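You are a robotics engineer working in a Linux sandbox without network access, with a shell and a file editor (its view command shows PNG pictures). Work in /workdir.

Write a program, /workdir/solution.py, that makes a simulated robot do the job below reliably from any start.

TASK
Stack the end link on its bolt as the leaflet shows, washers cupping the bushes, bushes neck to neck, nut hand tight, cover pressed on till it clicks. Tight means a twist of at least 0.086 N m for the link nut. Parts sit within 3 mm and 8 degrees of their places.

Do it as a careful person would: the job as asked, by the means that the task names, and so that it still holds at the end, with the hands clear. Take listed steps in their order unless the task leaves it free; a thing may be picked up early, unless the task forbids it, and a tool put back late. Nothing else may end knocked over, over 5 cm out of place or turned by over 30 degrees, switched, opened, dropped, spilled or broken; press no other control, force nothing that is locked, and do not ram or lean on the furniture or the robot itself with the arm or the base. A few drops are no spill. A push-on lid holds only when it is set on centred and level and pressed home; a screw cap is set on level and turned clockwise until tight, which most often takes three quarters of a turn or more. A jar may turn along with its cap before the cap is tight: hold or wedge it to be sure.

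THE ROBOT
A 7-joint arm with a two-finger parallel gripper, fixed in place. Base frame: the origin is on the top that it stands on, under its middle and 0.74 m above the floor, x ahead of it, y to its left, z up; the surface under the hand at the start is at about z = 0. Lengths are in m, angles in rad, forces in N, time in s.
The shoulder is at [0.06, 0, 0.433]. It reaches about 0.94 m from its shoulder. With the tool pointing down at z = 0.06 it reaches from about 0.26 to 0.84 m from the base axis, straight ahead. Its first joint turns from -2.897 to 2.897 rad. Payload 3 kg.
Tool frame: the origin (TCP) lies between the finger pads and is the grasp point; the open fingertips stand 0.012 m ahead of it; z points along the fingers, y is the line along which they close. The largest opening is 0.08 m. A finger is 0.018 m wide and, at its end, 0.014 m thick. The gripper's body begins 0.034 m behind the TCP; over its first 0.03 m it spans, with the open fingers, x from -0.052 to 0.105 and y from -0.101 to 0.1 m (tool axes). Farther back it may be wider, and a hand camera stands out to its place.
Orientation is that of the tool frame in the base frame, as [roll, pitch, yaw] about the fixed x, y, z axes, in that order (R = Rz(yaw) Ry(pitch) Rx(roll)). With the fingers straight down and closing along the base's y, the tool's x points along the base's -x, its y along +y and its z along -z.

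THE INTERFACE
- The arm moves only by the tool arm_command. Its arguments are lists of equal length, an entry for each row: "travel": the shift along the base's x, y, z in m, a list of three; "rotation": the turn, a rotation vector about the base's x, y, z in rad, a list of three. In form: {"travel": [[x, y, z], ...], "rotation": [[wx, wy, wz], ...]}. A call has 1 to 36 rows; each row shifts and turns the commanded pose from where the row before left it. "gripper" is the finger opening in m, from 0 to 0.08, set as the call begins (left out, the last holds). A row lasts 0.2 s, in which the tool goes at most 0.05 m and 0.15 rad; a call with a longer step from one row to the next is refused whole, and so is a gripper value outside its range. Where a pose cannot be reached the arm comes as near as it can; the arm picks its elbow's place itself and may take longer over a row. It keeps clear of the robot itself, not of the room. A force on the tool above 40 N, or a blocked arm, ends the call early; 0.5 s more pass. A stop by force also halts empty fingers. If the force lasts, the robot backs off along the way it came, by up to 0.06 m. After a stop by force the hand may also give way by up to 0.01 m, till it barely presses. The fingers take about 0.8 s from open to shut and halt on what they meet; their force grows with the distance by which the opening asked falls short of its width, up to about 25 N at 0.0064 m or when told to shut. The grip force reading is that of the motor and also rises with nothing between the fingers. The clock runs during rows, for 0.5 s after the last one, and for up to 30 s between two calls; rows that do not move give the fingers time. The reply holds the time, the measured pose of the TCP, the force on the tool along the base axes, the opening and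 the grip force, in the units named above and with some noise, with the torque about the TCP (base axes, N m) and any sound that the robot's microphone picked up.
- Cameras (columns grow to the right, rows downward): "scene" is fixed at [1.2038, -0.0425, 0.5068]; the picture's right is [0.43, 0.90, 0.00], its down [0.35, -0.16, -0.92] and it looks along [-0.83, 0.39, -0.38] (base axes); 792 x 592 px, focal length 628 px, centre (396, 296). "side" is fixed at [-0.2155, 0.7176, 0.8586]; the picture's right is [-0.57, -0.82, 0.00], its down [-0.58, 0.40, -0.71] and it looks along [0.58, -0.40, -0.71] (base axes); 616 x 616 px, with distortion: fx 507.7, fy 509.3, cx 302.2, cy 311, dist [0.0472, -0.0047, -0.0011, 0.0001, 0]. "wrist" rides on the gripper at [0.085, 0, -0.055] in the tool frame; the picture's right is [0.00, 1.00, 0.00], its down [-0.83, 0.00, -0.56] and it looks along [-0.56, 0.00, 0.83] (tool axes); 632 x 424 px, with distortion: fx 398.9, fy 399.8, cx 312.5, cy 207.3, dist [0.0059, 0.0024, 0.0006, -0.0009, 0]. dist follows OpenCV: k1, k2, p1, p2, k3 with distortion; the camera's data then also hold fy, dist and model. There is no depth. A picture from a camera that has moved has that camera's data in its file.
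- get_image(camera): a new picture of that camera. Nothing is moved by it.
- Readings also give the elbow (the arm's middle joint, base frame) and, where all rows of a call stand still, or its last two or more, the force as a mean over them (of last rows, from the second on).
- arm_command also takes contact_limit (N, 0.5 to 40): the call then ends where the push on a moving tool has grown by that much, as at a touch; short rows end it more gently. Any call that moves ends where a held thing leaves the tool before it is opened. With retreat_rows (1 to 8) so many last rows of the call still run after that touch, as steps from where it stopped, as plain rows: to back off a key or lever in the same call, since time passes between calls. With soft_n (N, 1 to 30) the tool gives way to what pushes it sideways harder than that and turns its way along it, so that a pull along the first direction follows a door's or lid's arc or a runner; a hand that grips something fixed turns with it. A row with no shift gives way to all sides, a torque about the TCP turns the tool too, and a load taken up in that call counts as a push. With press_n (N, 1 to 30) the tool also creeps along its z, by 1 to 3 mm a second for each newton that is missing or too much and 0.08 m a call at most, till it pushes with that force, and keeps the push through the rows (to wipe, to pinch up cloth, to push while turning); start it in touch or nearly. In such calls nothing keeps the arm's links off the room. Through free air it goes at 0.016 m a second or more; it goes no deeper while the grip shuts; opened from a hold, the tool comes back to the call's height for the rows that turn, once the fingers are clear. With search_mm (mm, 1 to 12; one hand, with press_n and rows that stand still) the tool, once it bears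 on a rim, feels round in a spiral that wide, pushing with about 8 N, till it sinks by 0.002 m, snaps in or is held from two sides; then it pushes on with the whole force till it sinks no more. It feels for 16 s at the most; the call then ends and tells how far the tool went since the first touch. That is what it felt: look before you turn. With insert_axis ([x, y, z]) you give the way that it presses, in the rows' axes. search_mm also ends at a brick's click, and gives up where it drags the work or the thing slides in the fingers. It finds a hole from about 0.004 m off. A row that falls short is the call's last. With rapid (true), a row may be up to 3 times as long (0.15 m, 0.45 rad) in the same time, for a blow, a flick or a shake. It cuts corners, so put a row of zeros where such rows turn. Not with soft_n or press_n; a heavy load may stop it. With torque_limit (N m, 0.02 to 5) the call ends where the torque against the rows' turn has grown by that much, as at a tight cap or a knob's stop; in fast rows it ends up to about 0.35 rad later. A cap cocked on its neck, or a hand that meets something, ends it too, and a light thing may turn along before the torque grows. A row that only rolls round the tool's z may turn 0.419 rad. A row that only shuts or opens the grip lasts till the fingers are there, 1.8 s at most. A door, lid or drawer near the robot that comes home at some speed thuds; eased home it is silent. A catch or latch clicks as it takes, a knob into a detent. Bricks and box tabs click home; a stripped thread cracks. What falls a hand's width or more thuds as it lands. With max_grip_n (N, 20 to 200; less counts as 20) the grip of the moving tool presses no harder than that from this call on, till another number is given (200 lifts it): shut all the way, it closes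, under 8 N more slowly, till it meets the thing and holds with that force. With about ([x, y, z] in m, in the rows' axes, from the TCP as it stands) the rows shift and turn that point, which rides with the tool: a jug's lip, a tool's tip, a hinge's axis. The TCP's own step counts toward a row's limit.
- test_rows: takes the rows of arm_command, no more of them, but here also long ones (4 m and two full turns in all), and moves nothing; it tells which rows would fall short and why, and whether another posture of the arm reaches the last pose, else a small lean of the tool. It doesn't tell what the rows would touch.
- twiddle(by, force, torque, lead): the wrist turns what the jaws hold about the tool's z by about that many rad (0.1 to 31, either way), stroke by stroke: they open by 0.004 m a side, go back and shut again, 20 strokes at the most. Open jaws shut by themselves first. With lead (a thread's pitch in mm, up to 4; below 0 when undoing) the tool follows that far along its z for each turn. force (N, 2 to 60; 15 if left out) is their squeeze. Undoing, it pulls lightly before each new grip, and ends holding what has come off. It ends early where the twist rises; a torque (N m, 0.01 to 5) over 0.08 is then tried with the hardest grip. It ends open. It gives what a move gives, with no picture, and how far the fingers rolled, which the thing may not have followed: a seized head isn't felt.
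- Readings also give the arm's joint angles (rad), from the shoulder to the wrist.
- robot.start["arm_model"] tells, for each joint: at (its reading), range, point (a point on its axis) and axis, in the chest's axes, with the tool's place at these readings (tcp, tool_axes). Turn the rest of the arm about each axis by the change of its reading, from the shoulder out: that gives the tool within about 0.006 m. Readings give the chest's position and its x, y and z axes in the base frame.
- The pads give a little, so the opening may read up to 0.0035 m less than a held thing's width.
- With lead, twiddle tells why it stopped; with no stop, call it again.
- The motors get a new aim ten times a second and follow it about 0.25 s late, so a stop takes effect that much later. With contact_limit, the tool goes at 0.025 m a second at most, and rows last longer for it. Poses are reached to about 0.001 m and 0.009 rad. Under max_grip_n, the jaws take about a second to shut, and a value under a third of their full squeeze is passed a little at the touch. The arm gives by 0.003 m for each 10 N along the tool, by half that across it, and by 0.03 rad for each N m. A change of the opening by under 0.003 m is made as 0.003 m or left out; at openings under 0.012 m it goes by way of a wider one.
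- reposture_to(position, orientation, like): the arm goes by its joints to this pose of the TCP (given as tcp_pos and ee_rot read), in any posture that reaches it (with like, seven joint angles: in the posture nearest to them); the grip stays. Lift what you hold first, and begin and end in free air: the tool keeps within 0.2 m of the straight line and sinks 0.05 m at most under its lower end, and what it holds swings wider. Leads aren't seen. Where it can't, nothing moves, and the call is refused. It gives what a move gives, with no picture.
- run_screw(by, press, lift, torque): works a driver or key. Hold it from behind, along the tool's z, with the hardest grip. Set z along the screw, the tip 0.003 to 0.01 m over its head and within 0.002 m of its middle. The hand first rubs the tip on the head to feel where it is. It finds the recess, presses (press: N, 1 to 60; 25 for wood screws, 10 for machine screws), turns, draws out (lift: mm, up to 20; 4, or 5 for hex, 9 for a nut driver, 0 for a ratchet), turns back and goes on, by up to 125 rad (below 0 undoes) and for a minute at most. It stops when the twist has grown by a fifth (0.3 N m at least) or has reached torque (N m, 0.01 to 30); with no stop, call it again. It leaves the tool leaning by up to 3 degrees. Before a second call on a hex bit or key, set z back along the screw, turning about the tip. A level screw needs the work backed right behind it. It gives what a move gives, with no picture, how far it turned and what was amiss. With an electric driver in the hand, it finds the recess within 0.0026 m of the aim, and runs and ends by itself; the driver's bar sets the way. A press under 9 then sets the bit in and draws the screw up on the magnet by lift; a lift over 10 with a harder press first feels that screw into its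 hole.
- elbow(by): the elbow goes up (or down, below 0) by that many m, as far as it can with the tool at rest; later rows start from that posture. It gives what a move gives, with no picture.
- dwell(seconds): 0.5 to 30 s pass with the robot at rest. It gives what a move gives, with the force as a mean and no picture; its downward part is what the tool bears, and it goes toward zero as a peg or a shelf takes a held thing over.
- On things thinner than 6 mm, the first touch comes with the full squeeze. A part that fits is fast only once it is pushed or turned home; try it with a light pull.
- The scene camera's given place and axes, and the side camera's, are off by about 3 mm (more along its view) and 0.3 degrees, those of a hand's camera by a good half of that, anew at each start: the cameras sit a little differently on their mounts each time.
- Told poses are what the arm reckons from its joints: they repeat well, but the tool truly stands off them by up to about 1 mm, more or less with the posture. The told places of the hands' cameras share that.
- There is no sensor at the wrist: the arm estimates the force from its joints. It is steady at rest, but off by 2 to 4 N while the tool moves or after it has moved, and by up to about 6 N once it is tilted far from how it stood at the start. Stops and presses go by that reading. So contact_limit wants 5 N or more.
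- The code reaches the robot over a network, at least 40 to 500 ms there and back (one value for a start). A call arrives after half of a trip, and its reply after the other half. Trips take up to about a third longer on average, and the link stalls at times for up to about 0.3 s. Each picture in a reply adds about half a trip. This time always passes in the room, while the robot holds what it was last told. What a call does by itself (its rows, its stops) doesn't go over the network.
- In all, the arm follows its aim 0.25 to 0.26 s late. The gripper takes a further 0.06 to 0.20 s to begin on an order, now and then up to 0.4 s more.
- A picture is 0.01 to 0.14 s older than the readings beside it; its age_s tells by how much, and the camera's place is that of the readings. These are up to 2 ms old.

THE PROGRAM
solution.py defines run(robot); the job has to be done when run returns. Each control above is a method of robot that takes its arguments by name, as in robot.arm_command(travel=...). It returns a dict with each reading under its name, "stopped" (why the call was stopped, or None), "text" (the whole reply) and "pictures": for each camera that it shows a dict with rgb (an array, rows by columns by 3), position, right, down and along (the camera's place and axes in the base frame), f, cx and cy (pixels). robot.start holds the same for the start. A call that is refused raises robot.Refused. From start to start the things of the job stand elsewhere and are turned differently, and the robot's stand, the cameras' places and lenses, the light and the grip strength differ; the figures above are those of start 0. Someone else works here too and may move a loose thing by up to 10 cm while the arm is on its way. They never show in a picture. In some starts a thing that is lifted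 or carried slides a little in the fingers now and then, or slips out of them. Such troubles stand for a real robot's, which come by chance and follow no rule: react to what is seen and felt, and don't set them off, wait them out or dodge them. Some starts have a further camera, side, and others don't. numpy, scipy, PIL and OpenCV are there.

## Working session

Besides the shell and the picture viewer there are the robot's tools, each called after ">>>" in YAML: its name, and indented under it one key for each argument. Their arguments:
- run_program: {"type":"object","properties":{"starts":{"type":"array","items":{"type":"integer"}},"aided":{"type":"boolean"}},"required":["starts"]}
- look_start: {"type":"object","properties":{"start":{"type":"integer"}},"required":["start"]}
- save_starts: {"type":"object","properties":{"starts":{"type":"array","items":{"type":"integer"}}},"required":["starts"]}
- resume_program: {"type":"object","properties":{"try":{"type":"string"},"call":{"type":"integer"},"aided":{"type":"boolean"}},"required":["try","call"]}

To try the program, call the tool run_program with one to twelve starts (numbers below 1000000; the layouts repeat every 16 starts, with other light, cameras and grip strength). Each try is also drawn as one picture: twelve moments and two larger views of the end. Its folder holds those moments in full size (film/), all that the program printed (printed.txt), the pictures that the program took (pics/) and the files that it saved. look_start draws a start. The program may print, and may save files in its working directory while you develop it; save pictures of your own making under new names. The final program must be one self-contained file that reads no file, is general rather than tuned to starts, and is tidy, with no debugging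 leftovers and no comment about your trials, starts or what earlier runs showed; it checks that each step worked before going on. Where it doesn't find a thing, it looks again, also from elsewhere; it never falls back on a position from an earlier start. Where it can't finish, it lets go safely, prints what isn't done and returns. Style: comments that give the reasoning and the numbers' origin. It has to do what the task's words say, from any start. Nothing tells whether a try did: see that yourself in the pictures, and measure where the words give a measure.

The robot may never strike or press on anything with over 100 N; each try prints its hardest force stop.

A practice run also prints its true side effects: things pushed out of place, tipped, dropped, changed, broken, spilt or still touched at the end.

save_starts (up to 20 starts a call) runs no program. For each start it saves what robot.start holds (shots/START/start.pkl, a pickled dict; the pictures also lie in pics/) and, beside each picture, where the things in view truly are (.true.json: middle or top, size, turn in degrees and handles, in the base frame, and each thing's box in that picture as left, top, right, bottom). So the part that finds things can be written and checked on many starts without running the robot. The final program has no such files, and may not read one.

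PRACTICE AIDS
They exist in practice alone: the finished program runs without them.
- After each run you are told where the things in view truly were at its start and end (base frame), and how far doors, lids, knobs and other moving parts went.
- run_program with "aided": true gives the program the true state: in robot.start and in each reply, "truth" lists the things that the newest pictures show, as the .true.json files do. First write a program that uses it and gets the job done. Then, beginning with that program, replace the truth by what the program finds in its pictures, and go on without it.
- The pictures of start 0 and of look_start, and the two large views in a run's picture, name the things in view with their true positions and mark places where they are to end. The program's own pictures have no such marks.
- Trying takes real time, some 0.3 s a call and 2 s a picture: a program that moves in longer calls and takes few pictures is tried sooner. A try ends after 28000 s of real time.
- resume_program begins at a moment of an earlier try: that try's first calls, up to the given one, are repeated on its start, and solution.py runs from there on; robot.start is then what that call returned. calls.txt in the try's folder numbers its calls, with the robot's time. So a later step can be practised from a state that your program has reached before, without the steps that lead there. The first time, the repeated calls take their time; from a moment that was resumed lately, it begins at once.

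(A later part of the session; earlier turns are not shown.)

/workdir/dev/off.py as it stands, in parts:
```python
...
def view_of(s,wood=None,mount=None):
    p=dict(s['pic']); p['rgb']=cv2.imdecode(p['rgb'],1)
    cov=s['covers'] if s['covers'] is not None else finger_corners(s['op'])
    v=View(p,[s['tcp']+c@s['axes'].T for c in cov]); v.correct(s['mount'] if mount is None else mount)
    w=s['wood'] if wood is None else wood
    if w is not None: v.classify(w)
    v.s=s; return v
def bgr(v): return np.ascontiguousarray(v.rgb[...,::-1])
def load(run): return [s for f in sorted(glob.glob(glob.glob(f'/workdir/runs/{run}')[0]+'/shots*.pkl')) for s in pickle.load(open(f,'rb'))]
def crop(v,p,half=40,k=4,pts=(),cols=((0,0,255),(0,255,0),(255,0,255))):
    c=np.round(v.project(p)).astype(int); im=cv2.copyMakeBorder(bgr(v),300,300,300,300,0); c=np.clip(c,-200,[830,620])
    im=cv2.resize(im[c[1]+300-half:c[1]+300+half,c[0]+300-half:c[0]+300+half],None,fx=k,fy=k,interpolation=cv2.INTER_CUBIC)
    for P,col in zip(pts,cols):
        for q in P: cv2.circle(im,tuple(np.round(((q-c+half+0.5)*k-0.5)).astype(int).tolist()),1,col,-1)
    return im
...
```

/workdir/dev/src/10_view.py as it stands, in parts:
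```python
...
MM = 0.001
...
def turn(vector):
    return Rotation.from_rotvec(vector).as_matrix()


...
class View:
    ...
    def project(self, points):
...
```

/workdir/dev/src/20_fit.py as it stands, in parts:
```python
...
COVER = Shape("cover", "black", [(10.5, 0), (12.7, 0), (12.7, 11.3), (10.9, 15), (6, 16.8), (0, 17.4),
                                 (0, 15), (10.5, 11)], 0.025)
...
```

```bash
cd /workdir; cat dev/src/35_parts.py dev/src/20_fit.py
```

```text
# ---------------------------------------------------------------- the board and the loose parts

CELL = 4 * MM
PEG_MIDDLE = 0.0313   # a washer's middle on its peg, to within 2 mm either way up
FLIP = np.diag([1.0, -1, -1])
# First guesses for a fallen part: on either face, aslant and on its side, 30 to 45 degrees apart.
ANY_WAY = [turn(tilt * heading(2 * np.pi * k / count)) for tilt, count in
           ((0, 1), (0.6, 8), (np.pi / 2, 12), (np.pi - 0.6, 8), (np.pi, 1)) for k in range(count)]


def overhead(views, bolt, z, material):
    """A map of the level z within 0.52 m of the bolt: its points, and the share of the material seen at each."""
    cells = np.arange(-130, 131) * CELL
    points = (at_height(bolt, z) + grid(cells, cells, [0])).reshape(len(cells), -1, 3)
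    total, count = 0, 0.01
    for view in views:
        pixels = view.project(points)
        shown = view.shows(pixels)
        total, count = total + shown * sample(view.masks[material], pixels), count + shown
    return points, np.float32(total / count)


def find_board(views, bolt):
    """The middle and the axes of the washer board: the reddest 0.17 by 0.12 m patch of wood."""
    points, red = overhead(views, bolt, BOARD_TOP, "board")
    near, angles = grid(*[np.arange(-31, 32) * CELL] * 2, [0]), np.radians(np.arange(0, 180, 3))
    sums = []
    for angle in angles:
        beyond = np.max(np.abs(near @ turn(angle * UP))[:, :2] - BOARD_HALF, 1)
        kernel = np.where(beyond < 0, 1.0, -1.0 * (beyond < 0.02))
        sums.append(cv2.filter2D(red, -1, kernel.reshape(63, 63), borderType=cv2.BORDER_CONSTANT))
    best, row, column = np.unravel_index(np.argmax(sums), np.shape(sums))
    middle, angle = points[row, column], angles[best]
    # Its sides are reddish too, which puts that up to 15 mm off. The edges of its top set it right:
    # the top is lighter than the sides that face the camera, and redder than the table behind it.
    sides = np.repeat([[1, 0, 0], [0, 1, 0], [-1, 0, 0], [0, -1, 0]], 10, 0)
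    rim = (sides + np.cross(UP, sides) * np.tile(np.linspace(-0.9, 0.9, 10), 4)[:, None]) * np.r_[BOARD_HALF, 0]
    for step in (3 * MM, MM):
        tries = step * grid(range(-6, 7), range(-6, 7), range(-3, 4))
        middles, angles = middle + tries * [1, 1, 0], angle + tries[:, 2] / BOARD_HALF[0]
        flanks = rim + (step + MM) / 2 * np.array([-sides, sides])
        flanks = middles[:, None] + flanks[:, None] @ turn(np.outer(-angles, UP))
        worth = 0
        for view in views:
            pixels = view.project(flanks)
            facing = np.sum(((view.eye - middle) @ turn(angle * UP) - rim) * sides, 1) > 0.03
            inside, outside = np.where(facing, 2 * sample(view.colours()[0], pixels), sample(view.masks["board"], pixels))
            worth += np.sum(np.clip(inside - outside, -0.5, 0.5) * view.shows(pixels[0]), 1)
        middle, angle = middles[np.argmax(worth)], angles[np.argmax(worth)]
    return middle, turn(angle * UP)


def on_board(board, place):
    middle, axes = board
    return np.all(np.abs((place - middle) @ axes)[:2] < BOARD_HALF)


def likely_places(views, bolt, material, z, size):
    """Where the views agree on a patch of the material of about this radius at the height z, the best first."""
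    points, share = overhead(views, bolt, z, material)
    distance = np.linalg.norm(grid(*[np.arange(-12, 13) * CELL] * 2), axis=1).reshape(25, 25)
    disc, ring = distance < 0.8 * size, np.abs(distance - 1.3 * size - CELL) < CELL
    contrast = cv2.filter2D(share, -1, disc / disc.sum() - ring / ring.sum())
    peaks = (contrast == cv2.dilate(contrast, np.ones((5, 5)))) & (contrast > 0.2)
    peaks &= np.linalg.norm(points[..., :2] - bolt[:2], axis=2) > 0.02
    return points[peaks][np.argsort(-contrast[peaks])]


def shares(view, shape, position, axes):
    """The shape's material inside its outline and just outside, and wood inside and farther out.

    None if the view doesn't show the place.
    """
    if not view.shows(view.project(position)):
        return None
    rim = view.project(position + shape.outline(view, position, axes, 24)[0] @ axes.T)
    if view.shows(rim).mean() < 0.7:
        return None
    out = rim - rim.mean(0)
    out = unit(out) * np.linalg.norm(out, axis=1).min()
    inside, own, wood = [rim - 0.2 * out, rim - 0.45 * out], view.masks[shape.material], view.masks["wood"]
    return (sample(own, inside).mean(), sample(own, rim + 0.35 * out).mean(),
            sample(wood, inside).mean(), sample(wood, rim + 0.7 * out).mean())


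def blob_score(view, shape, position, axes):
    """How well the shape's material fills its outline and ends there, with wood round it (0 to 1, or None)."""
    found = shares(view, shape, position, axes)
    return found and max(found[0] - found[1], 0) * ramp(found[3], 0.15, 0.5)


def swing(start, end):
    """The shortest turn that takes one direction to another."""
    axis = np.cross(start, end)
    return turn(axis * np.arctan2(np.linalg.norm(axis), start @ end) / max(np.linalg.norm(axis), 1e-9))


class Part:
    """A loose part as it was last seen: its middle, its axes, its blob's score and its fit's merit."""

    def __init__(self, shape, position, axes=np.eye(3)):
        self.shape, self.position, self.axes = shape, position, axes
        self.score, self.merit, self.inspected = 0.0, 0.0, False

    @property
    def trust(self):
        return self.score + 0.5 * self.merit

    @property
    def trusted(self):
        """From afar, real parts come to 1.35 or more; shadows and the vice's corners to 1.1 at most."""
        return self.inspected or self.trust > 1.25

    @property
    def upright(self):
        return abs(self.axes[2, 2]) > 0.9999

    @property
    def floor(self):
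        """The height of what it lies on or over: the board, the vice's plate or the table."""
        lowest = self.position[2] + np.min(self.shape.corners @ self.axes[2])
        return next((z for z in (BOARD_TOP, 0.01) if z < lowest + 0.004), 0.0)

    @property
    def grip_point(self):
        """The spacer's ends are alike: it is taken at the upper one, or in the middle when it lies."""
        return self.position + self.shape.grip * self.axes[:, 2] * (self.axes[2, 2] if self.shape is SPACER else 1)

    def hides(self, other, view):
        """Whether the other part is only this one, seen again along the same ray."""
        aside = np.linalg.norm(np.cross(self.position - view.eye, unit(other.position - view.eye)))
        return other.shape.material == self.shape.material and aside < self.shape.span / 2

    def top(self, way):
        """The direction of the end that has to come out on top."""
        return self.axes[:, 2] * (way or np.copysign(1, self.axes[2, 2]))

    def measure(self, views, spread, reaches, any_way=False):
        """Fit it as it lies and upside down, or lying in any way, and keep the best."""
        def merit(fit):
            return fit.merit - 0.15 * (abs(fit.axes[2, 2]) < 0.99)   # what the freedom to tilt gains by itself

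        tilt = 0.15 if any_way or not self.upright else 0.0
        spread = np.r_[spread * np.ones(3), tilt, tilt, 0.2 * (self.shape is NUT)]
        ways = [self.axes, self.axes @ FLIP] + (ANY_WAY if any_way else [])
        best = max((Fit(views, self.shape, self.position, spread, axes @ spin, frame=axes, reaches=reaches)
                    for axes in ways for spin in self.shape.spins), key=merit)
        self.position, self.axes, self.merit = best.position, best.axes, merit(best)
        if abs(self.axes[2, 2]) > 0.99:   # within 8 degrees of upright, it stands on its face
            self.axes = swing(self.top(0), UP) @ self.axes

    def rate(self, views):
        """Other things hide a part in some views, so the worse half of them is left out."""
        scores = [blob_score(view, self.shape, self.position, self.axes) for view in views]
        scores = sorted((score for score in scores if score is not None), reverse=True)
        self.score = np.mean((scores + [0, 0])[:max(len(scores) // 2, min(len(views), 2))])

    def is_gone(self, view):
        """Whether the view shows bare wood in its place."""
        found = shares(view, self.shape, self.position, self.axes)
        return found is not None and found[0] < 0.15 and found[2] > 0.8


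def part_at(views, shape, place, any_way=False):
    """The part that the six nearest views show at about this place; its score is 0 if there is none."""
    part = Part(shape, place)
    ways = ANY_WAY[::3] if any_way else [part.axes]
    scores = [max(blob_score(view, shape, place, axes) or 0 for axes in ways) for view in views]
    showing = [view for view, score in zip(views, scores) if score > 0.1]
    showing.sort(key=lambda view: np.linalg.norm(view.eye - place))
    if max(scores) > 0.3:
        # One view can't tell the depth; a standing part then keeps the height that it should have.
        part.measure(showing[:6], 4 * MM * np.array([1, 1, any_way or len(showing) > 1]), (12, 6, 3, 2), any_way)
        part.rate(views)
    return part


def find_parts(views, bolt, board, fallen=None):
    """All that looks like a part as it is laid out, or like a part of the shape fallen in any pose."""
    found = []
    for shape in (WASHER, BUSH, SPACER, NUT, COVER):
        z = PEG_MIDDLE if shape is WASHER else shape.height / 2
        found += [part_at(views, shape, place) for place in likely_places(views, bolt, shape.material, z, shape.radius)
                  if on_board(board, place) == (shape is WASHER)]
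    if fallen:
        tried = []
        for z in (0.009, 0.009 + BOARD_TOP):
            for place in likely_places(views, bolt, fallen.material, z, fallen.span / 2):
                borne = z < BOARD_TOP or on_board(board, place)
                if borne and all(np.linalg.norm(place - other) > 0.01 for other in tried):
                    found.append(part_at(views, fallen, place, any_way=True))
                    tried += [place, found[-1].position]
    parts = []
    for part in sorted(found, key=lambda part: -part.trust):
        loose = part.position[2] < 0.05 and np.linalg.norm(part.position[:2] - bolt[:2]) > 0.025
        if loose and part.score > 0.4 and all(np.linalg.norm(part.position - other.position) > 0.015 for other in parts):
            parts.append(part)
    return parts


# ---------------------------------------------------------------- shapes and their fit to pictures

class Shape:
    """A part that is round about its own z axis, with its origin half way up.

    profile is its half section: corners (radius, z) in mm, out along the foot and back along the top.
    Above the height hexagon its outside has six flats, and radius is half the width across them.
    width is the opening that holding it reads, grip how far along its axis the TCP takes it.
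    handicap makes up for a top whose creases are fainter than those of the foot.
    """

    def __init__(self, name, material, profile, width=0.0, grip=0.0, hexagon=np.inf, hidden_below=-1.0, handicap=0.0):
        self.name, self.material, self.width, self.grip, self.handicap = name, material, width, grip, handicap
        profile = np.array(profile, float)
        self.radius, self.height = MM * profile.max(0)
        self.span = np.hypot(2 * self.radius, self.height)
        self.hexagon, self.hidden_below = MM * hexagon - self.height / 2, MM * hidden_below - self.height / 2
        # A hexagon repeats after 60 degrees; three first guesses at its spin leave it 10 degrees off at most.
        self.spins = [turn(angle * UP) for angle in ((0, 0.35, 0.7) if hexagon < np.inf else (0,))]
        rings = MM * (profile[:, :1, None] * heading(np.arange(48) * np.pi / 24) + profile[:, 1:, None] * UP)
        rings -= self.height / 2 * UP
        rings[..., :2] /= self.flattening(rings)[..., None]
        self.corners = rings.reshape(-1, 3)
        # Where the profile bends by 25 degrees or more, the shading breaks and a crease shows.
        sides = unit(np.roll(profile, -1, 0) - profile)
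        sharp = (np.sum(sides * np.roll(sides, 1, 0), 1) < 0.9) & (profile[:, 0] > 0)
        self.ring_points = rings[sharp, 1::2].reshape(-1, 3)
        self.ring_tangents = unit(np.roll(rings, -1, 1) - np.roll(rings, 1, 1) + 1e-12)[sharp, 1::2].reshape(-1, 3)
        # The section, mirrored and with a margin, as a map of depths with 10 cells to the mm.
        solid = np.zeros((int(1e4 * self.height) + 40, 400), np.uint8)
        cv2.fillPoly(solid, [np.int32(np.round(10 * profile * [side, 1] + [200, 20])) for side in (-1, 1)], 1)
        inside, outside = (cv2.distanceTransform(mask, cv2.DIST_L2, 3) for mask in (solid, 1 - solid))
        self.depths = 0.1 * MM * (inside - outside)

    def flattening(self, points):
        """The factor that brings points of the hexagon onto its inner circle; 1 elsewhere and in the bore."""
        angle = np.arctan2(points[..., 1], points[..., 0]) % (np.pi / 3) - np.pi / 6
        on_flats = (points[..., 2] > self.hexagon) & (np.hypot(points[..., 0], points[..., 1]) > 6.5 * MM)
        return np.where(on_flats, np.cos(angle), 1)

    def depth(self, points):
        """How far inside the material these points are."""
        radius = np.hypot(points[..., 0], points[..., 1]) * self.flattening(points)
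        return sample(self.depths, 1e4 * np.stack([radius, points[..., 2] + self.height / 2], -1) + [200, 20])

    def outline(self, view, position, axes, count=60):
        """Points spread evenly round the hull that the view has of it, and the hull's direction there."""
        pixels = view.project(position + self.corners @ axes.T)
        loop = cv2.convexHull(pixels.astype(np.float32), returnPoints=False)[:, 0]
        loop = np.r_[loop, loop[0]]
        length = np.r_[0, np.cumsum(np.linalg.norm(np.diff(pixels[loop], axis=0), axis=1) + 1e-6)]
        marks = np.interp(np.arange(count) * length[-1] / count, length, np.arange(len(loop)))
        first, second = self.corners[loop[marks.astype(int)]], self.corners[loop[marks.astype(int) + 1]]
        return first + (marks % 1)[:, None] * (second - first), unit(second - first + 1e-9)

    def creases(self, view, position, axes):
        """The points of its creases that its own body doesn't hide, and their directions."""
        toward = unit((view.eye - position) @ axes - self.ring_points)
        steps = MM * np.r_[0.5, 1, 1.5, 2:10, 10:40:2]
        clear = self.depth(self.ring_points[:, None] + steps[:, None] * toward[:, None]).max(1) < 0.15 * MM
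        return self.ring_points[clear], self.ring_tangents[clear]


class Edges:
    """A shape's edge points, each with the likeliest edge of the picture within reach pixels."""

    def __init__(self, view, shape, position, axes, reach, creases=True):
        points, tangents = shape.outline(view, position, axes)
        count = len(points)
        if creases:
            points, tangents = np.concatenate([(points, tangents), shape.creases(view, position, axes)], 1)
        pixels = view.project(position + points @ axes.T)
        along = unit(view.project(position + (points + 0.1 * MM * tangents) @ axes.T) - pixels + 1e-9)
        normals = np.c_[along[:, 1], -along[:, 0]]   # outward, as the hull runs anticlockwise
        outer = np.arange(len(points)) < count
        # The hull isn't an edge where it bridges a hollow, and a crease next to the hull is lost in it.
        inward = np.sum((pixels[:count] - pixels[:, None]) * normals[:count], 2).min(1)
        keep = np.where(outer, shape.depth(points) > -0.25 * MM, inward > 2) & (points[:, 2] > shape.hidden_below)
        self.view, self.hull = view, pixels[:count]
        self.points, self.outer, self.normals, pixels = points[keep], outer[keep], normals[keep], pixels[keep]

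        offsets = np.arange(-reach - 2.5, reach + 2.51, 0.5)
        lines = pixels[:, None] + offsets[:, None] * self.normals[:, None]
        colour, mask = sample(view.smooth, lines), sample(view.masks[shape.material], lines)
        step = np.linalg.norm(colour[:, 6:-2] - colour[:, 2:-6], axis=2)    # change over 2 px
        leaves = np.clip(mask[:, :-8] - mask[:, 8:], 0, 1)                  # the material ends here
        worth = np.sqrt(step) * np.where(self.outer[:, None], 0.3 + leaves, 1) * np.exp(-0.5 * (offsets[4:-4] / reach) ** 2)
        before, middle, after = step[:, :-2], step[:, 1:-1], step[:, 2:]
        worth = worth[:, 1:-1] * ((middle >= before) & (middle > after))
        peak = np.arange(len(pixels)), np.argmax(worth, 1)
        fine = 0.25 * (after - before)[peak] / np.maximum((2 * middle - before - after)[peak], 1e-6)
        self.found = pixels + self.normals * (offsets[5:-5][peak[1]] + np.clip(fine, -0.5, 0.5))[:, None]
        self.seen = view.shows(pixels)
        # The grain makes steps of up to about 3 grey levels.
        self.strength = self.seen * (worth[peak] > 0) * ramp(middle[peak], 2, 12)

    def errors(self, position, axes, bias):
        """In pixels; bias is how much wider than life the outline shows."""
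        pixels = self.view.project(position + self.points @ axes.T)
        return np.sum((pixels - self.found) * self.normals, 1) + bias * self.outer

    def likeness(self, position, axes):
        """Within the outline, the correlation of the picture's steps with nearness to the shape's edges."""
        middle, spacing = self.hull.mean(0), np.ptp(self.hull, axis=0).max() / 20
        spots = (middle + (self.hull[::2] - middle) * np.linspace(0.1, 0.92, 30)[:, None, None]).reshape(-1, 2)
        spots = spots[self.view.shows(spots)]
        if len(spots) < 100 or not len(self.points):
            return 0.0
        steps = [sample(self.view.smooth, spots + d) - sample(self.view.smooth, spots - d) for d in np.eye(2)]
        off = spots[:, None] - self.view.project(position + self.points @ axes.T)
        across, along = np.sum(off * self.normals, 2), np.sum(off * self.normals[:, ::-1] * [1, -1], 2)
        near = np.exp(-0.5 * ((across / 1.3) ** 2 + (along / spacing) ** 4).min(1))
        return np.nan_to_num(np.corrcoef(near, np.sum(np.square(steps), (0, 2)) ** 0.25)[0, 1])


class Fit:
    """The pose of a shape that suits the edges in some views best.

    spread holds how far the guess may be off: three shifts and three turns, along the columns of
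    frame and about pivot. With mount_spread the error of the camera's mount is fitted too. score is
    the share of the shape's outline that the pictures bear out. merit adds that of its creases and
    the likeness within; it is about 2 for the true pose, and 0.3 or more less for the part upside down.
    """

    def __init__(self, views, shape, position, spread, axes=np.eye(3), frame=np.eye(3), pivot=None,
                 reaches=(10, 5, 3, 2), mount_spread=None):
        sigma = np.r_[spread, 0.3, np.zeros(6) if mount_spread is None else mount_spread]
        free = np.eye(13)[sigma > 0]
        self.shape, pivot = shape, position if pivot is None else pivot

        def take(x):
            x = x * sigma
            rotation = turn(frame @ x[3:6])
            self.position, self.axes = pivot + frame @ x[:3] + rotation @ (position - pivot), rotation @ axes
            self.bias, self.mount = x[6], x[7:]
            if mount_spread is not None:
                for view in views:
                    view.correct(self.mount)

        def errors(x):
            take(x)
            return np.concatenate([e.errors(self.position, self.axes, self.bias) for e in edges])

        x = np.zeros(13)
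        for reach in reaches:
            take(x)
            # Creases lie close together, so they are matched only once the outline sits.
            edges = [Edges(view, shape, self.position, self.axes, reach, creases=reach <= 3) for view in views]
            strength = np.concatenate([e.strength for e in edges])
            slopes = (np.array([errors(x + 1e-3 * d) for d in free]) - errors(x)) / 1e-3
            for _ in range(4):
                # Neighbouring points err together, so each counts as if it were 1.2 px uncertain.
                misfit = errors(x)
                weighted = slopes * strength / (1 + (misfit / (0.3 * reach)) ** 2) / 1.2 ** 2
                x -= np.linalg.solve(weighted @ slopes.T + np.eye(len(free)), weighted @ misfit + free @ x) @ free
        borne_out = strength * np.exp(-0.5 * (errors(x) / 0.6) ** 2)
        seen, outer = np.concatenate([(e.seen, e.outer) for e in edges], 1)
        self.score = borne_out[outer].sum() / max(seen[outer].sum(), 20)
        facing = [self.axes[:, 2] @ unit(view.eye - self.position) for view in views]
        self.merit = (self.score + borne_out[~outer].sum() / max(seen[~outer].sum(), 10) + shape.handicap * np.mean(facing)
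                      + np.mean([e.likeness(self.position, self.axes) for e in edges]))
        self.edges = edges  #D


# The kit's sections, fitted to close wrist pictures. The washer is drawn cup up, the bush neck up.
BOLT = Shape("bolt", "brass", [(0, 0), (4.3, 0), (4.75, 125), (4.75, 176), (3.75, 178.5), (0, 178.5)], hidden_below=50)
TIP = Shape("tip", "brass", [(0, 0), (4.75, 0), (4.75, 7.5), (3.75, 10), (0, 10)], hidden_below=0.5)
WASHER = Shape("washer", "steel", [(5.5, 0), (11, 0), (15.95, 3.5), (15.95, 5.5), (11, 2), (5.5, 2)], 0.0306, 1.75 * MM)
BUSH = Shape("bush", "blue", [(5.4, 1), (6.2, 0), (10.3, 0), (14.9, 3.85), (14.9, 15), (13.9, 16), (8.95, 16), (8.95, 18.3),
                              (8.4, 19), (6.2, 19), (5.4, 18)], 0.0294, handicap=0.15)
SPACER = Shape("spacer", "black", [(5.5, 0), (8.8, 0), (9.4, 0.6), (9.4, 49.4), (8.8, 50), (5.5, 50)], 0.0189, 15 * MM)
NUT = Shape("nut", "brass", [(5.15, 0), (10.4, 0), (10.4, 1.6), (8.5, 2.7), (8.5, 10), (7.5, 11), (5.15, 11)],
            0.0166, MM, hexagon=2.5)
COVER = Shape("cover", "black", [(10.5, 0), (12.7, 0), (12.7, 11.3), (10.9, 15), (6, 16.8), (0, 17.4),
                                 (0, 15), (10.5, 11)], 0.025)

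# The leaflet's order: each part, whether its axis points up or down (0: either), and the height of its seat.
STACK = [(WASHER, 1, 0.034), (BUSH, 1, 0.036), (BUSH, -1, 0.055), (WASHER, -1, 0.0705), (SPACER, 0, 0.076),
         (WASHER, 1, 0.126), (BUSH, 1, 0.128), (BUSH, -1, 0.147), (WASHER, -1, 0.1625), (NUT, 1, 0.168), (COVER, 1, 0.170)]
```

View /workdir/dev/o.png

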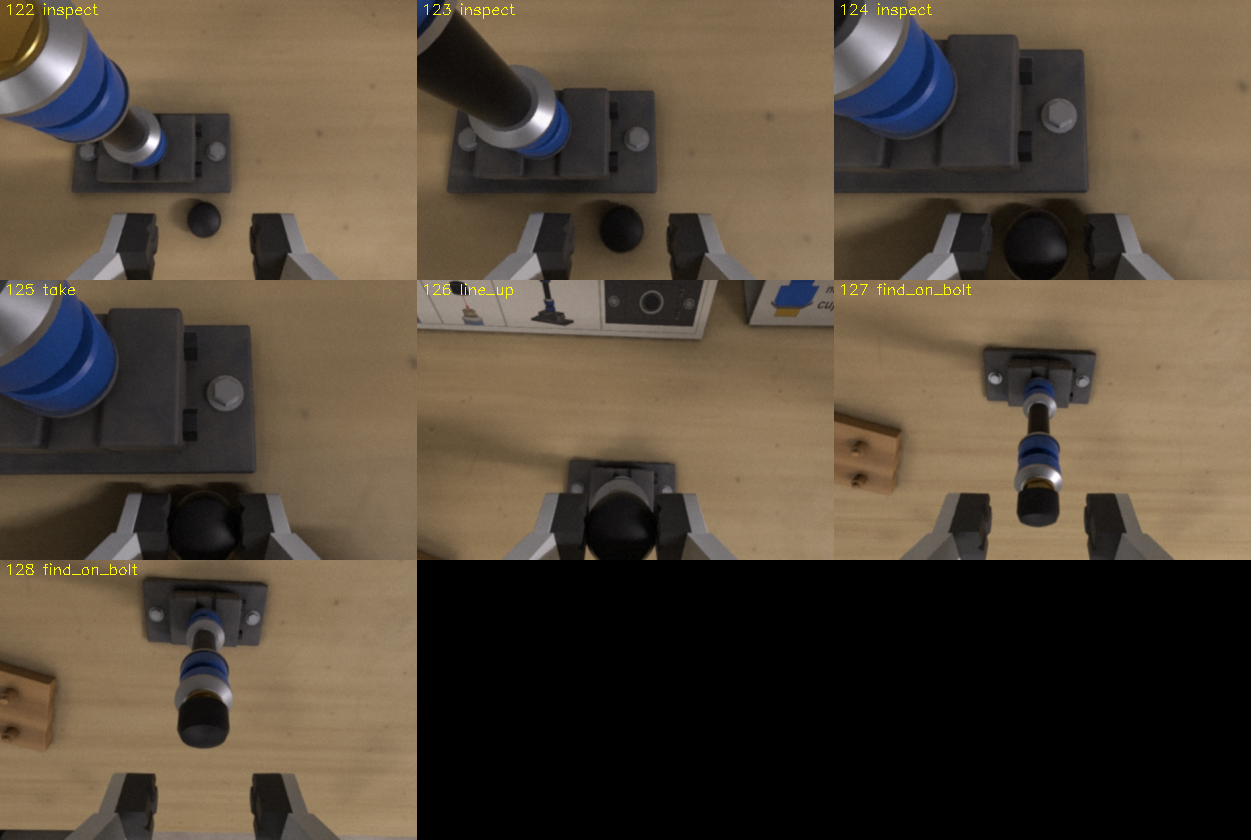

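```bash
cd /workdir; cat > dev/t40.py <<'E'
exec(open('/workdir/dev/off.py').read())
S=load('026_start195')
print(S[124].keys())
ims=[]
def outline(v,pos,axes): return v.project(pos+COVER.outline(v,pos,axes)[0]@axes.T)
for i in (122,123,124,125):
    v=view_of(S[i]); 
    a=np.array([.54086,-.31148,.00416]); b=np.array([.54086,-.3112,.0087])
    ims.append(crop(v,a,half=70,k=3,pts=[outline(v,a,np.eye(3)),outline(v,b,np.eye(3))]))
v=view_of(S[126]); tcp,tool=v.hand
off=np.array([-7.56,0,7.35])*MM; ax=view_of(S[125]).hand[1].T
a=tcp+tool@off; b=tcp+tool@(off+np.array([-2.29,-.18,7.25])*MM)
ims.append(crop(v,a,half=70,k=3,pts=[outline(v,a,tool@ax),outline(v,b,tool@turn([0,.155,0])@ax)]))
ims.append(crop(v,a,half=70,k=3))
ims=[np.uint8(np.clip(255*(im/255.)**.55,0,255)) for im in ims]
cv2.imwrite('/workdir/dev/o.png',np.vstack([np.hstack(ims[:3]),np.hstack(ims[3:])]))
E
python3 dev/t40.py; grep -h -E "cover" runs/02[4-6]_*/log.txt | grep -E "look 3|look 2" | awk '{print}' | tail -60
```

```text
dict_keys(['pic', 'tcp', 'axes', 'op', 'q', 'mount', 'wood', 'covers', 'time', 'truth', 'tag', 'note'])
[49] look 3 cover [ 643.04 -348.05    9.19] [-0.365 -0.323  0.806] [-0.  0.  1.] 0.93 1.57
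[114] look 2 cover [ 237.39 -251.33    8.38] [-0.271 -0.054  0.487] [0. 0. 1.] 1.00 1.79
[115] look 3 cover [ 237.47 -251.39    8.22] [ 0.082 -0.066 -0.156] [0. 0. 1.] 1.00 1.55
[125] look 2 cover [ 251.77 -316.24    8.16] [-0.102  0.02   0.502] [-0. -0. -1.] 0.94 1.67
[127] look 2 cover [ 511.01 -189.39    7.94] [-0.36 -1.02  1.23] [-0.825 -0.565  0.034] 0.78 0.78
[129] look 2 cover [ 493.88 -165.47    7.11] [ 0.69 -0.99 -3.24] [ 0.11 -0.39 -0.91] 0.59 0.61
[131] look 2 cover [ 505.19 -190.42   14.01] [-5.29 -3.12  5.03] [-0.537 -0.398 -0.744] 0.78 0.66
[133] look 2 cover [ 505.48 -189.15   15.69] [-0.695 -0.268  0.274] [0.646 0.46  0.609] 0.68 0.61
[135] look 2 cover [ 510.05 -187.41   11.79] [ 0.89  0.33 -3.25] [0.769 0.558 0.311] 0.79 1.19
[137] look 2 cover [ 251.83 -316.29    7.81] [-0.85  0.28  1.05] [-0. -0. -1.] 0.98 1.67
[138] look 3 cover [ 252.03 -316.38    7.63] [ 0.198 -0.096 -0.188] [-0. -0. -1.] 0.98 1.51
[142] look 2 cover [ 510.51 -187.77    8.83] [ 0.51  0.1  -2.11] [0.777 0.562 0.283] 0.80 0.95
[144] look 2 cover [ 510.82 -186.85    9.25] [-0.89 -0.25  2.02] [0.82  0.572 0.021] 0.79 0.78
[146] look 2 cover [ 511.53 -186.58    9.92] [ 0.786  0.52  -0.129] [0.771 0.562 0.301] 0.81 0.97
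[148] look 2 cover [ 510.45 -185.97    8.73] [ 0.089 -0.016 -0.775] [0.777 0.564 0.281] 0.79 1.10
[150] look 2 cover [ 510.65 -185.51    6.52] [-0.406  0.004 -0.536] [0.801 0.572 0.175] 0.79 0.81
[152] look 2 cover [ 510.47 -185.21    8.42] [ 0.632  0.377 -0.824] [0.742 0.539 0.398] 0.78 1.12
[154] look 2 cover [ 510.2  -184.49    8.26] [ 0.89  0.44 -1.03] [0.705 0.508 0.495] 0.75 0.86
[156] look 2 cover [ 509.34 -184.97    9.73] [ 0.369  0.032 -0.115] [0.752 0.533 0.389] 0.77 1.01
[190] look 2 cover [843.28 274.96   9.15] [-0.03  -0.152  0.078] [0. 0. 1.] 0.86 1.63
[191] look 3 cover [843.27 274.92   9.18] [-0.005 -0.05   0.027] [0. 0. 1.] 0.86 1.59
[201] look 2 cover [681.76 260.55   8.89] [ 0.245 -0.081 -0.123] [-0.  0.  1.] 0.99 1.49
[202] look 3 cover [681.71 259.94   9.79] [-0.05 -0.61  0.91] [-0.  0.  1.] 0.99 1.30
[96] look 2 cover [320.57 396.98   8.33] [ 0.035 -0.148  0.214] [0. 0. 1.] 0.99 1.73
[97] look 3 cover [320.55 397.32   7.77] [-0.018  0.342 -0.553] [0. 0. 1.] 0.99 1.41
[107] look 2 cover [379.4  451.75   9.79] [-0.045 -0.035  0.032] [-0.259 -0.734 -0.627] 0.99 1.79
[109] look 2 cover [379.67 452.03  10.07] [ 0.22  0.7  -1.  ] [-0.25  -0.711 -0.657] 0.99 1.14
[110] look 3 cover [379.4  451.38  10.76] [-0.264 -0.655  0.687] [-0.245 -0.697 -0.674] 0.98 1.02
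[121] look 2 cover [617.56 109.42   7.12] [ 0.113  0.251 -0.464] [ 0.  0. -1.] 0.97 1.77
[123] look 2 cover [617.44 109.29   7.59] [-0.123 -0.074  0.18 ] [ 0.  0. -1.] 0.95 1.84
[124] look 3 cover [617.62 109.56   7.3 ] [ 0.181  0.266 -0.29 ] [ 0.  0. -1.] 0.95 1.76
[135] look 2 cover [505.75 141.65   5.54] [ 0.86 -0.34 -1.1 ] [ 0. -0. -1.] 0.84 0.85
[137] look 2 cover [504.9  140.5    6.92] [-0.307 -0.024 -0.343] [-0.  0. -1.] 0.96 1.86
[138] look 3 cover [505.1  140.41   7.13] [ 0.204 -0.085  0.21 ] [-0.  0. -1.] 0.96 1.71
[149] look 2 cover [636.45 261.29   8.17] [-0.24 -0.72  1.54] [-0. -0.  1.] 0.94 1.64
[150] look 3 cover [636.39 261.27   8.21] [-0.06  -0.021  0.042] [-0. -0.  1.] 0.94 1.66
[110] look 2 cover [320.83 396.38   9.96] [-0.24 -0.49  1.2 ] [0. 0. 1.] 1.00 1.74
[111] look 3 cover [320.97 396.84   9.15] [ 0.138  0.459 -0.812] [0. 0. 1.] 1.00 1.47
[99] look 2 cover [339.44 107.64   8.92] [ 0.144 -0.081 -0.059] [0. 0. 1.] 1.00 1.54
[100] look 3 cover [339.56 107.58   8.85] [ 0.126 -0.059 -0.069] [0. 0. 1.] 1.00 1.37
[100] look 2 cover [720.23 370.48   9.18] [-0.22 -0.42  0.93] [0. 0. 1.] 1.00 1.67
[101] look 3 cover [720.45 370.71   8.73] [ 0.221  0.229 -0.454] [0. 0. 1.] 1.00 1.45
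[108] look 2 cover [467.12 218.76   9.86] [-0.094 -0.292  0.616] [0. 0. 1.] 0.96 1.76
[109] look 3 cover [467.12 218.99   9.5 ] [-0.006  0.231 -0.363] [0. 0. 1.] 0.96 1.71
[110] look 2 cover [ 251.13 -157.8    10.2 ] [-0.66 -0.12  1.78] [-0. -0.  1.] 1.00 1.67
[111] look 3 cover [ 251.98 -157.44    8.46] [ 0.85  0.36 -1.74] [-0. -0.  1.] 1.00 1.27
[124] look 2 cover [ 540.86 -311.16    6.81] [ 0.108 -0.153 -0.183] [0. 0. 1.] 0.92 1.32
[125] look 3 cover [ 540.86 -311.48    4.16] [ 0.   -0.32 -2.65] [0. 0. 1.] 0.92 1.05
[173] look 2 cover [ 547.78 -240.88   15.31] [-1.75 -1.58  9.56] [ 0.  0. -1.] 0.09 0.43
[217] look 2 cover [ 451.4  -239.51   10.65] [ 0.87 -0.    6.39] [-0.32 -0.07  0.94] 0.48 0.44
[261] look 2 cover [ 448.36 -281.58   11.22] [-4.12 -4.46  4.59] [-0.293 -0.38   0.877] 0.18 0.53
[110] look 2 cover [807.09 167.88   8.15] [ 0.013  0.083 -0.288] [0. 0. 1.] 0.99 1.71
[111] look 3 cover [806.98 167.7    8.46] [-0.109 -0.179  0.316] [0. 0. 1.] 0.99 1.58
[99] look 2 cover [439.57  93.74   7.17] [-0.064  0.244 -0.47 ] [0. 0. 1.] 0.70 1.40
[100] look 3 cover [439.47  93.64   5.93] [-0.11 -0.1  -1.24] [0. 0. 1.] 0.69 1.07
[100] look 2 cover [699.77 203.51   9.12] [-0.09 -0.56  1.18] [0. 0. 1.] 1.00 1.48
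[101] look 3 cover [699.86 203.89   8.44] [ 0.091  0.379 -0.683] [0. 0. 1.] 1.00 1.39
[99] look 2 cover [320.51 397.06   9.27] [-0.133 -0.381  0.86 ] [0. 0. 1.] 0.50 1.05
[108] look 2 cover [249.15 441.73   8.88] [ 0.078 -0.237  0.424] [0. 0. 1.] 1.00 1.64
[109] look 3 cover [249.27 441.58   9.12] [ 0.118 -0.151  0.235] [0. 0. 1.] 1.00 1.46Traceback (most recent call last):
  File "/workdir/dev/t40.py", line 10, in <module>
    v=view_of(S[126]); tcp,tool=v.hand
                                ^^^^^^
AttributeError: 'View' object has no attribute 'hand'
```

View /workdir/dev/o.png

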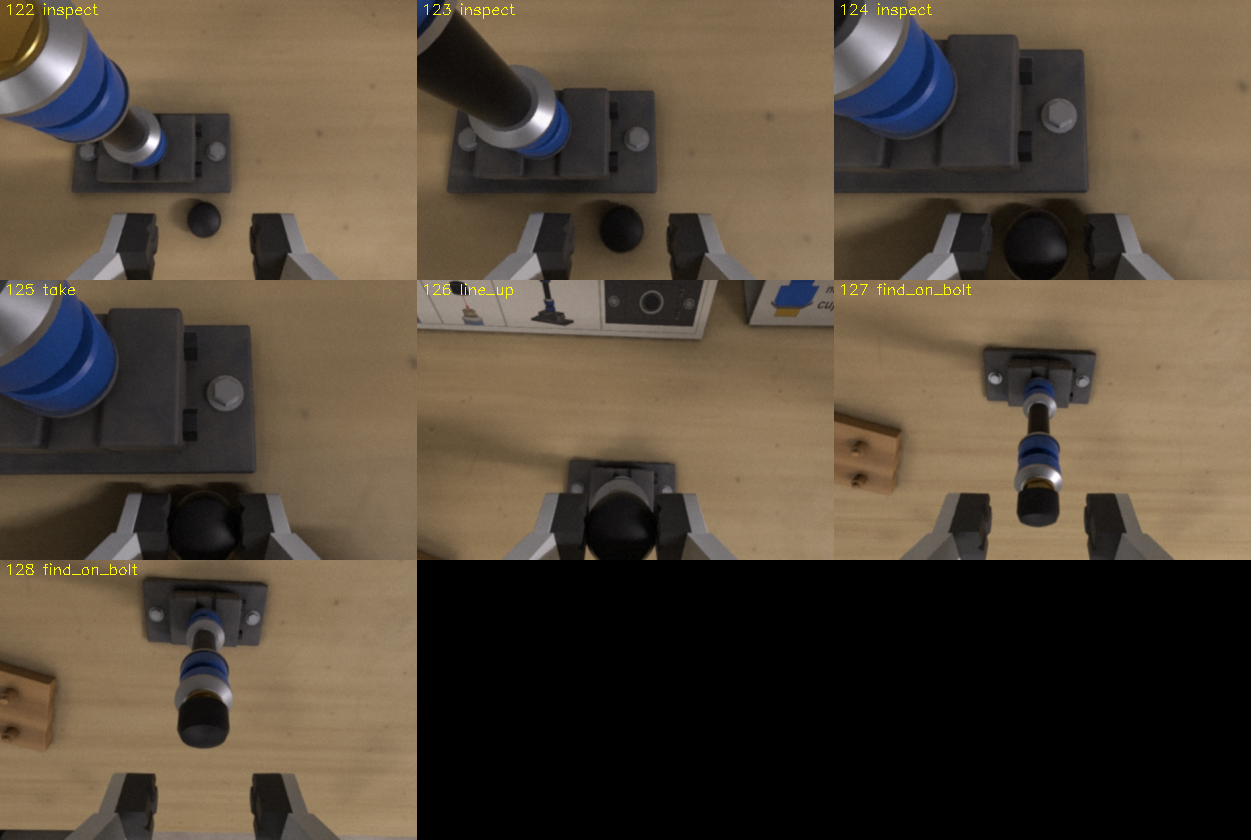

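```bash
cd /workdir; sed -i "s/    v.s=s; return v/    v.s=s; v.hand=(s['tcp'],s['axes']); return v/" dev/off.py; python3 dev/t40.py; cat dev/src/10_view.py dev/src/40_arm.py
```

```text
dict_keys(['pic', 'tcp', 'axes', 'op', 'q', 'mount', 'wood', 'covers', 'time', 'truth', 'tag', 'note'])
"""Stack a sway bar end link on its bolt, tighten the nut and press the cover on."""
import cv2
import numpy as np
from scipy.spatial.transform import Rotation

MM = 0.001
UP = np.array([0.0, 0.0, 1.0])
SHOULDER = np.array([0.06, 0.0, 0.433])

# Sizes of the kit, measured in wrist pictures and by touch.
BOLT_TOP, BOLT_RADIUS, BOLT_HEAD = 0.1785, 4.75 * MM, 0.034
BOARD_TOP, BOARD_HALF = 0.018, np.array([0.085, 0.06])
SHEET_LEAN, SHEET_HEIGHT = 0.47, 0.265   # the leaflets are 0.297 m sheets that reach 0.265 m high


def unit(v):
    return v / np.linalg.norm(v, axis=-1, keepdims=True)


def heading(angle):
    """Level unit vector(s) at this angle from the base's x."""
    return np.stack([np.cos(angle), np.sin(angle), np.zeros_like(angle, float)], -1)


def at_height(place, z):
    return np.array([place[0], place[1], z])


def turn(vector):
    return Rotation.from_rotvec(vector).as_matrix()


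def grid(*axes):
    """All combinations of the values on the axes, one to a row."""
    return np.stack(np.meshgrid(*axes, indexing="ij"), -1).reshape(-1, len(axes))


def ramp(value, low, high):
    return np.clip((value - low) / (high - low), 0, 1)


def sample(image, pixels):
    """Bilinear values of an image at pixel places given in an array of any shape; bytes count as 0 to 1."""
    flat = np.asarray(pixels, np.float32).reshape(-1, 2)
    padded = np.zeros((-(-len(flat) // 1024) * 1024, 2), np.float32)   # remap takes no long rows
    padded[:len(flat)] = flat
    out = cv2.remap(image, padded.reshape(-1, 1024, 2), None, cv2.INTER_LINEAR,
                    borderMode=cv2.BORDER_REPLICATE) / (255 if image.dtype == np.uint8 else 1)
    return out.reshape(len(padded), -1)[:len(flat)].reshape(np.shape(pixels)[:-1] + image.shape[2:])


# ---------------------------------------------------------------- pictures

class View:
    """A wrist picture with its camera."""

    def __init__(self, picture, covers):
        """covers are the sets of points whose hulls hide the scene: the fingers and what they hold."""
        self.rgb = picture["rgb"]
        self.told_eye = np.array(picture["position"], float)
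        self.told_axes = Rotation.from_matrix([picture[k] for k in ("right", "down", "along")]).as_matrix()
        self.matrix = np.array([[picture["f"], 0, picture["cx"]],
                                [0, picture.get("fy", picture["f"]), picture["cy"]], [0, 0, 1.0]])
        self.dist = np.array(picture.get("dist", np.zeros(5)), float)
        self.smooth = cv2.GaussianBlur(self.rgb.astype(np.float32), (0, 0), 0.8)
        self.correct(np.zeros(6))
        covered = np.pad(np.zeros(np.subtract(self.rgb.shape[:2], 2), np.uint8), 1, constant_values=255)
        for points in covers:
            cv2.fillConvexPoly(covered, cv2.convexHull(self.project(points).astype(np.int32)), 255)
        self.open = ~cv2.dilate(covered, np.ones((5, 5), np.uint8))

    def correct(self, mount):
        """Apply the mount's error: a shift and a turn, in the camera's own axes."""
        self.eye = self.told_eye + mount[:3] @ self.told_axes
        self.axes = turn(mount[3:]) @ self.told_axes

    def project(self, points):
        local = (np.asarray(points) - self.eye) @ self.axes.T
        depth = np.maximum(local[..., 2], 0.01)
        x, y = np.clip(local[..., 0] / depth, -3, 3), np.clip(local[..., 1] / depth, -3, 3)
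        k1, k2, p1, p2, k3 = self.dist
        r2 = x * x + y * y
        gain = 1 + r2 * (k1 + r2 * (k2 + r2 * k3))
        bent = np.stack([x * gain + 2 * p1 * x * y + p2 * (r2 + 2 * x * x),
                         y * gain + p1 * (r2 + 2 * y * y) + 2 * p2 * x * y], -1)
        return bent * np.diag(self.matrix)[:2] + self.matrix[:2, 2]

    def rays(self, pixels):
        flat = cv2.undistortPoints(np.array(pixels, float).reshape(-1, 1, 2), self.matrix, self.dist)[:, 0]
        return unit(np.c_[flat, np.ones(len(flat))] @ self.axes)

    def on_level(self, pixels, z):
        """Where the rays of these pixels come down to the height z (far away if they never do)."""
        rays = self.rays(pixels)
        return self.eye + rays * ((z - self.eye[2]) / np.minimum(rays[:, 2:], -0.01))

    def shows(self, pixels):
        return sample(self.open, pixels) > 0.5

    def colours(self):
        """Light, red and yellow. Log ratios don't change with brightness, and a colour cast only shifts them."""
        red, green, blue = cv2.split(np.log(self.smooth + 4))
        return (red + green + blue) / 3, red - green, green - blue

    def classify(self, wood):
        """Soft masks of the materials, from their colours against that of the table's wood.

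        Against the wood, yellow is about -0.9 on the bushes, -0.3 on steel and paper, up to +0.1 in
        shadows and +0.2 to +0.4 on brass; the washer board is as yellow as dull brass, but 0.12
        redder. The black parts are at least 0.6 darker than what lies round them, and over 1.3 where
        they mirror the wood; a hard shadow has the wood's colour too, but is 1.2 darker at most.
        """
        light, red, yellow = self.colours()
        red, yellow = red - wood[0], yellow - wood[1]
        around = cv2.morphologyEx(light, cv2.MORPH_CLOSE, np.ones((91, 91), np.uint8))
        blue, brassiness = ramp(-yellow, 0.42, 0.62), yellow - np.maximum(red, 0)
        masks = {
            "blue": blue,
            "black": ramp(around - light - 0.5 * ramp(yellow, -0.2, -0.05), 0.45, 0.85) * (1 - blue),
            "brass": ramp(brassiness, 0.06, 0.16),
            "brassiness": ramp(brassiness, -0.5, 0.5),
            "steel": ramp(-yellow, 0.06, 0.18) * (1 - blue),
            "wood": ramp(yellow, -0.16, -0.08),
            "board": ramp(red, 0.05, 0.1) * ramp(yellow, 0, 0.06),
        }
        self.masks = {name: np.uint8(255 * mask + 0.5) for name, mask in masks.items()}   # bytes spare memory


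def wood_colour(views):
    """The table fills most of what is yellowish in the pictures (grey is near 0, wood near 0.25)."""
    colours = np.concatenate([np.dstack(view.colours()[1:])[view.open > 0][::13].copy() for view in views])
    return np.median(colours[colours[:, 1] > 0.5 * np.percentile(colours[:, 1], 85)], axis=0)


# ---------------------------------------------------------------- the arm

class Setback(Exception):
    """A step went wrong; another try may mend it."""


def tool_axes(yaw, lean=0.0):
    """Fingers down, the camera looking toward yaw; a lean below 0 swings the camera's side up."""
    return turn(np.multiply.outer(yaw, UP)) @ turn(np.multiply.outer(lean, [0, -1.0, 0])) @ np.diag([-1.0, 1, -1])


def bearing(place):
    """The direction of a place from the arm's first joint."""
    return np.arctan2(place[1] - SHOULDER[1], place[0] - SHOULDER[0])


def spin_between(first, second):
    return Rotation.from_matrix(second @ np.swapaxes(first, -1, -2)).as_rotvec()


def finger_corners(opening):
    """The corners of the two fingers in the tool frame, with room for the camera mount's error."""
    return [grid([-0.012, 0.013], side * (opening / 2 + np.array([-0.002, 0.03])), [-0.03, 0.014]) for side in (-1, 1)]


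class Chain:
    """The arm's joints, to tell which poses it reaches with the elbow straight up."""

    def __init__(self, start):
        model = start["arm_model"]
        self.at, self.limits = np.array(model["at"]), np.array(model["range"])
        self.points = np.r_[model["point"], [model["tcp"]]] + start["chest position"]
        self.axes = unit(np.array(model["axis"]))
        self.tool = Rotation.from_euler("xyz", start["ee_rot"]).as_matrix()

    def forward(self, angles):
        """For rows of joint angles: points on the joints (then the TCP), their axes and the tool's axes."""
        rotation, points, axes = np.tile(np.eye(3), (len(angles), 1, 1)), [np.tile(self.points[0], (len(angles), 1))], []
        for j in range(7):
            axes.append(rotation @ self.axes[j])
            rotation = rotation @ turn(np.outer(angles[:, j] - self.at[j], self.axes[j]))
            points.append(points[-1] + rotation @ (self.points[j + 1] - self.points[j]))
        return np.stack(points, 1), np.stack(axes, 1), rotation @ self.tool

    def solve(self, positions, twists, leans):
        """Joint angles for poses whose yaw is twist from the bearing, and their room to the limits."""
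        bearings = bearing(positions.T)
        goal_axes = tool_axes(bearings + twists, leans)
        angles = np.tile([0, 0.4, 0, 1.9, 0, 0.85, 0], (len(positions), 1))
        angles[:, 0], angles[:, 6] = bearings, -twists
        for _ in range(25):
            points, axes, tool = self.forward(angles)
            error = np.c_[positions - points[:, 7], 0.3 * spin_between(tool, goal_axes)]
            effect = np.concatenate([np.cross(axes, points[:, 7:] - points[:, :7]), 0.3 * axes], 2)
            effect[:, 2] = 0   # the third joint stays at 0, which keeps the elbow up
            step = np.linalg.solve(effect @ effect.swapaxes(1, 2) + 1e-4 * np.eye(7), effect @ error[..., None])[..., 0]
            angles += step * np.minimum(1, 0.35 / (np.abs(step).max(1, keepdims=True) + 1e-9))
        room = np.minimum(angles - self.limits[:, 0], self.limits[:, 1] - angles).min(1)
        room = np.minimum(room, angles[:, 3] - 0.6)   # the elbow is straight at about 0.47
        return angles, np.where(np.linalg.norm(error, axis=1) < MM, room, -1)


class Arm:
    """The robot's controls, with the commanded pose (aim) kept beside the measured one."""

    def __init__(self, robot):
        self.robot, self.chain = robot, Chain(robot.start)
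        self.mount, self.camera_shift, self.wood, self.heard = np.zeros(6), np.zeros(3), None, ""
        self.knocks = 0   # the stops at the robot's own force limit
        self.note(robot.start)

    def note(self, reply):
        self.reply, self.opening = reply, reply["opening"]
        self.position = np.array(reply["tcp_pos"])
        self.axes = Rotation.from_euler("xyz", reply["ee_rot"]).as_matrix()
        self.aim = self.position, self.axes
        self.heard += str(reply.get("heard") or "")
        self.knocks += "passed its limit" in str(reply.get("stopped"))
        if reply.get("heard") or reply.get("stopped"): log("reply", reply["time"], self.position * 1000, reply.get("heard"), str(reply.get("stopped"))[:110], reply["ft_force"], self.opening)  #D
        return reply

    @property
    def twist(self):
        """The hand's yaw from its bearing, as the last joint has it."""
        yaw = np.arctan2(-self.axes[0, 1], self.axes[1, 1])
        return (yaw - bearing(self.position) + 2.3) % (2 * np.pi) - 2.3

    def rows(self, poses, step):
        travel, rotation = [], []
        for (start, start_axes), (end, end_axes) in zip([self.aim] + poses, poses):
            shift, spin = end - start, spin_between(start_axes, end_axes)
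            count = int(max(np.linalg.norm(shift) / step, np.linalg.norm(spin) / 0.14)) + 1
            travel += [(shift / count).tolist()] * count
            rotation += [(spin / count).tolist()] * count
        return travel, rotation

    def follow(self, poses, step=0.04, **options):
        """Go through the poses in straight lines; False if a call was stopped or the arm fell short."""
        travel, rotation = self.rows(poses, step)
        for first in range(0, len(travel), 36):
            rows = slice(first, first + 36)
            if self.note(self.robot.arm_command(travel=travel[rows], rotation=rotation[rows], **options))["stopped"]:
                return False
        # Under a load it stands off by 0.3 mm for each N.
        if np.linalg.norm(self.position - poses[-1][0]) > 0.005 + 0.4 * MM * np.linalg.norm(self.reply["ft_force"]):
            log("SHORT", self.position * 1000, poses[-1][0] * 1000, self.reply["joint angles"])  #D
            return False
        self.aim = poses[-1]
        return True

    def go(self, position, axes=None, step=0.04, **options):
        return self.follow([(np.array(position), self.aim[1] if axes is None else axes)], step, **options)

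    def reaches(self, poses):
        shifts = [(end - start).tolist() for (start, _), (end, _) in zip([self.aim] + poses, poses)]
        spins = [spin_between(start, end).tolist() for (_, start), (_, end) in zip([self.aim] + poses, poses)]
        text = self.robot.test_rows(travel=shifts, rotation=spins)["text"]
        if "fall short: row" in text: log("test", text[:300])  #D
        return "fall short: row" not in text

    def settle(self, position, axes=None):
        """Go to a pose near by, and trim away the millimetre that the joints' friction may leave."""
        axes = self.aim[1] if axes is None else axes
        self.go(position, axes, step=0.005, contact_limit=8)
        for _ in range(3):
            shift, spin = position - self.position, spin_between(self.axes, axes)
            if np.linalg.norm(shift * [1, 1, 0.5]) < 0.4 * MM and np.linalg.norm(spin) < 0.012:
                break
            self.go(self.aim[0] + shift, turn(spin) @ self.aim[1], step=0.005, contact_limit=8)
        if np.linalg.norm(position - self.position) > 0.003:
            raise Setback("the hand met something on its way")
        self.aim = position, axes

    def stand(self, rows, **options):
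        aim = self.aim
        self.note(self.robot.arm_command(travel=[[0, 0, 0]] * rows, rotation=[[0, 0, 0]] * rows, **options))
        self.aim = aim

    def reposture(self, position, twist, lean=0.0):
        """Go by the joints, which also undoes the elbow's drift from earlier turns of the hand."""
        angles, _ = self.chain.solve(np.array([position]), np.array([twist]), np.array([lean]))
        axes = tool_axes(bearing(position) + twist, lean)
        self.note(self.robot.reposture_to(position=list(map(float, position)), like=angles[0].tolist(),
                                          orientation=Rotation.from_matrix(axes).as_euler("xyz").tolist()))
        if np.linalg.norm(position - self.position) > 0.01:
            raise Setback("the arm was stopped while it turned the hand")
        self.aim = np.array(position), axes

    def look(self, covers=None):
        """A wrist picture; covers are points in the tool frame whose hulls hide the scene."""
        covers = finger_corners(self.opening) if covers is None else covers
        view = View(self.robot.get_image(camera="wrist")["pictures"]["wrist"],
                    [self.position + points @ self.axes.T for points in covers])
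        view.hand = self.position, self.axes
        view.told_eye -= self.camera_shift
        view.correct(self.mount)
        if self.wood is not None:
            view.classify(self.wood)
        return view
```

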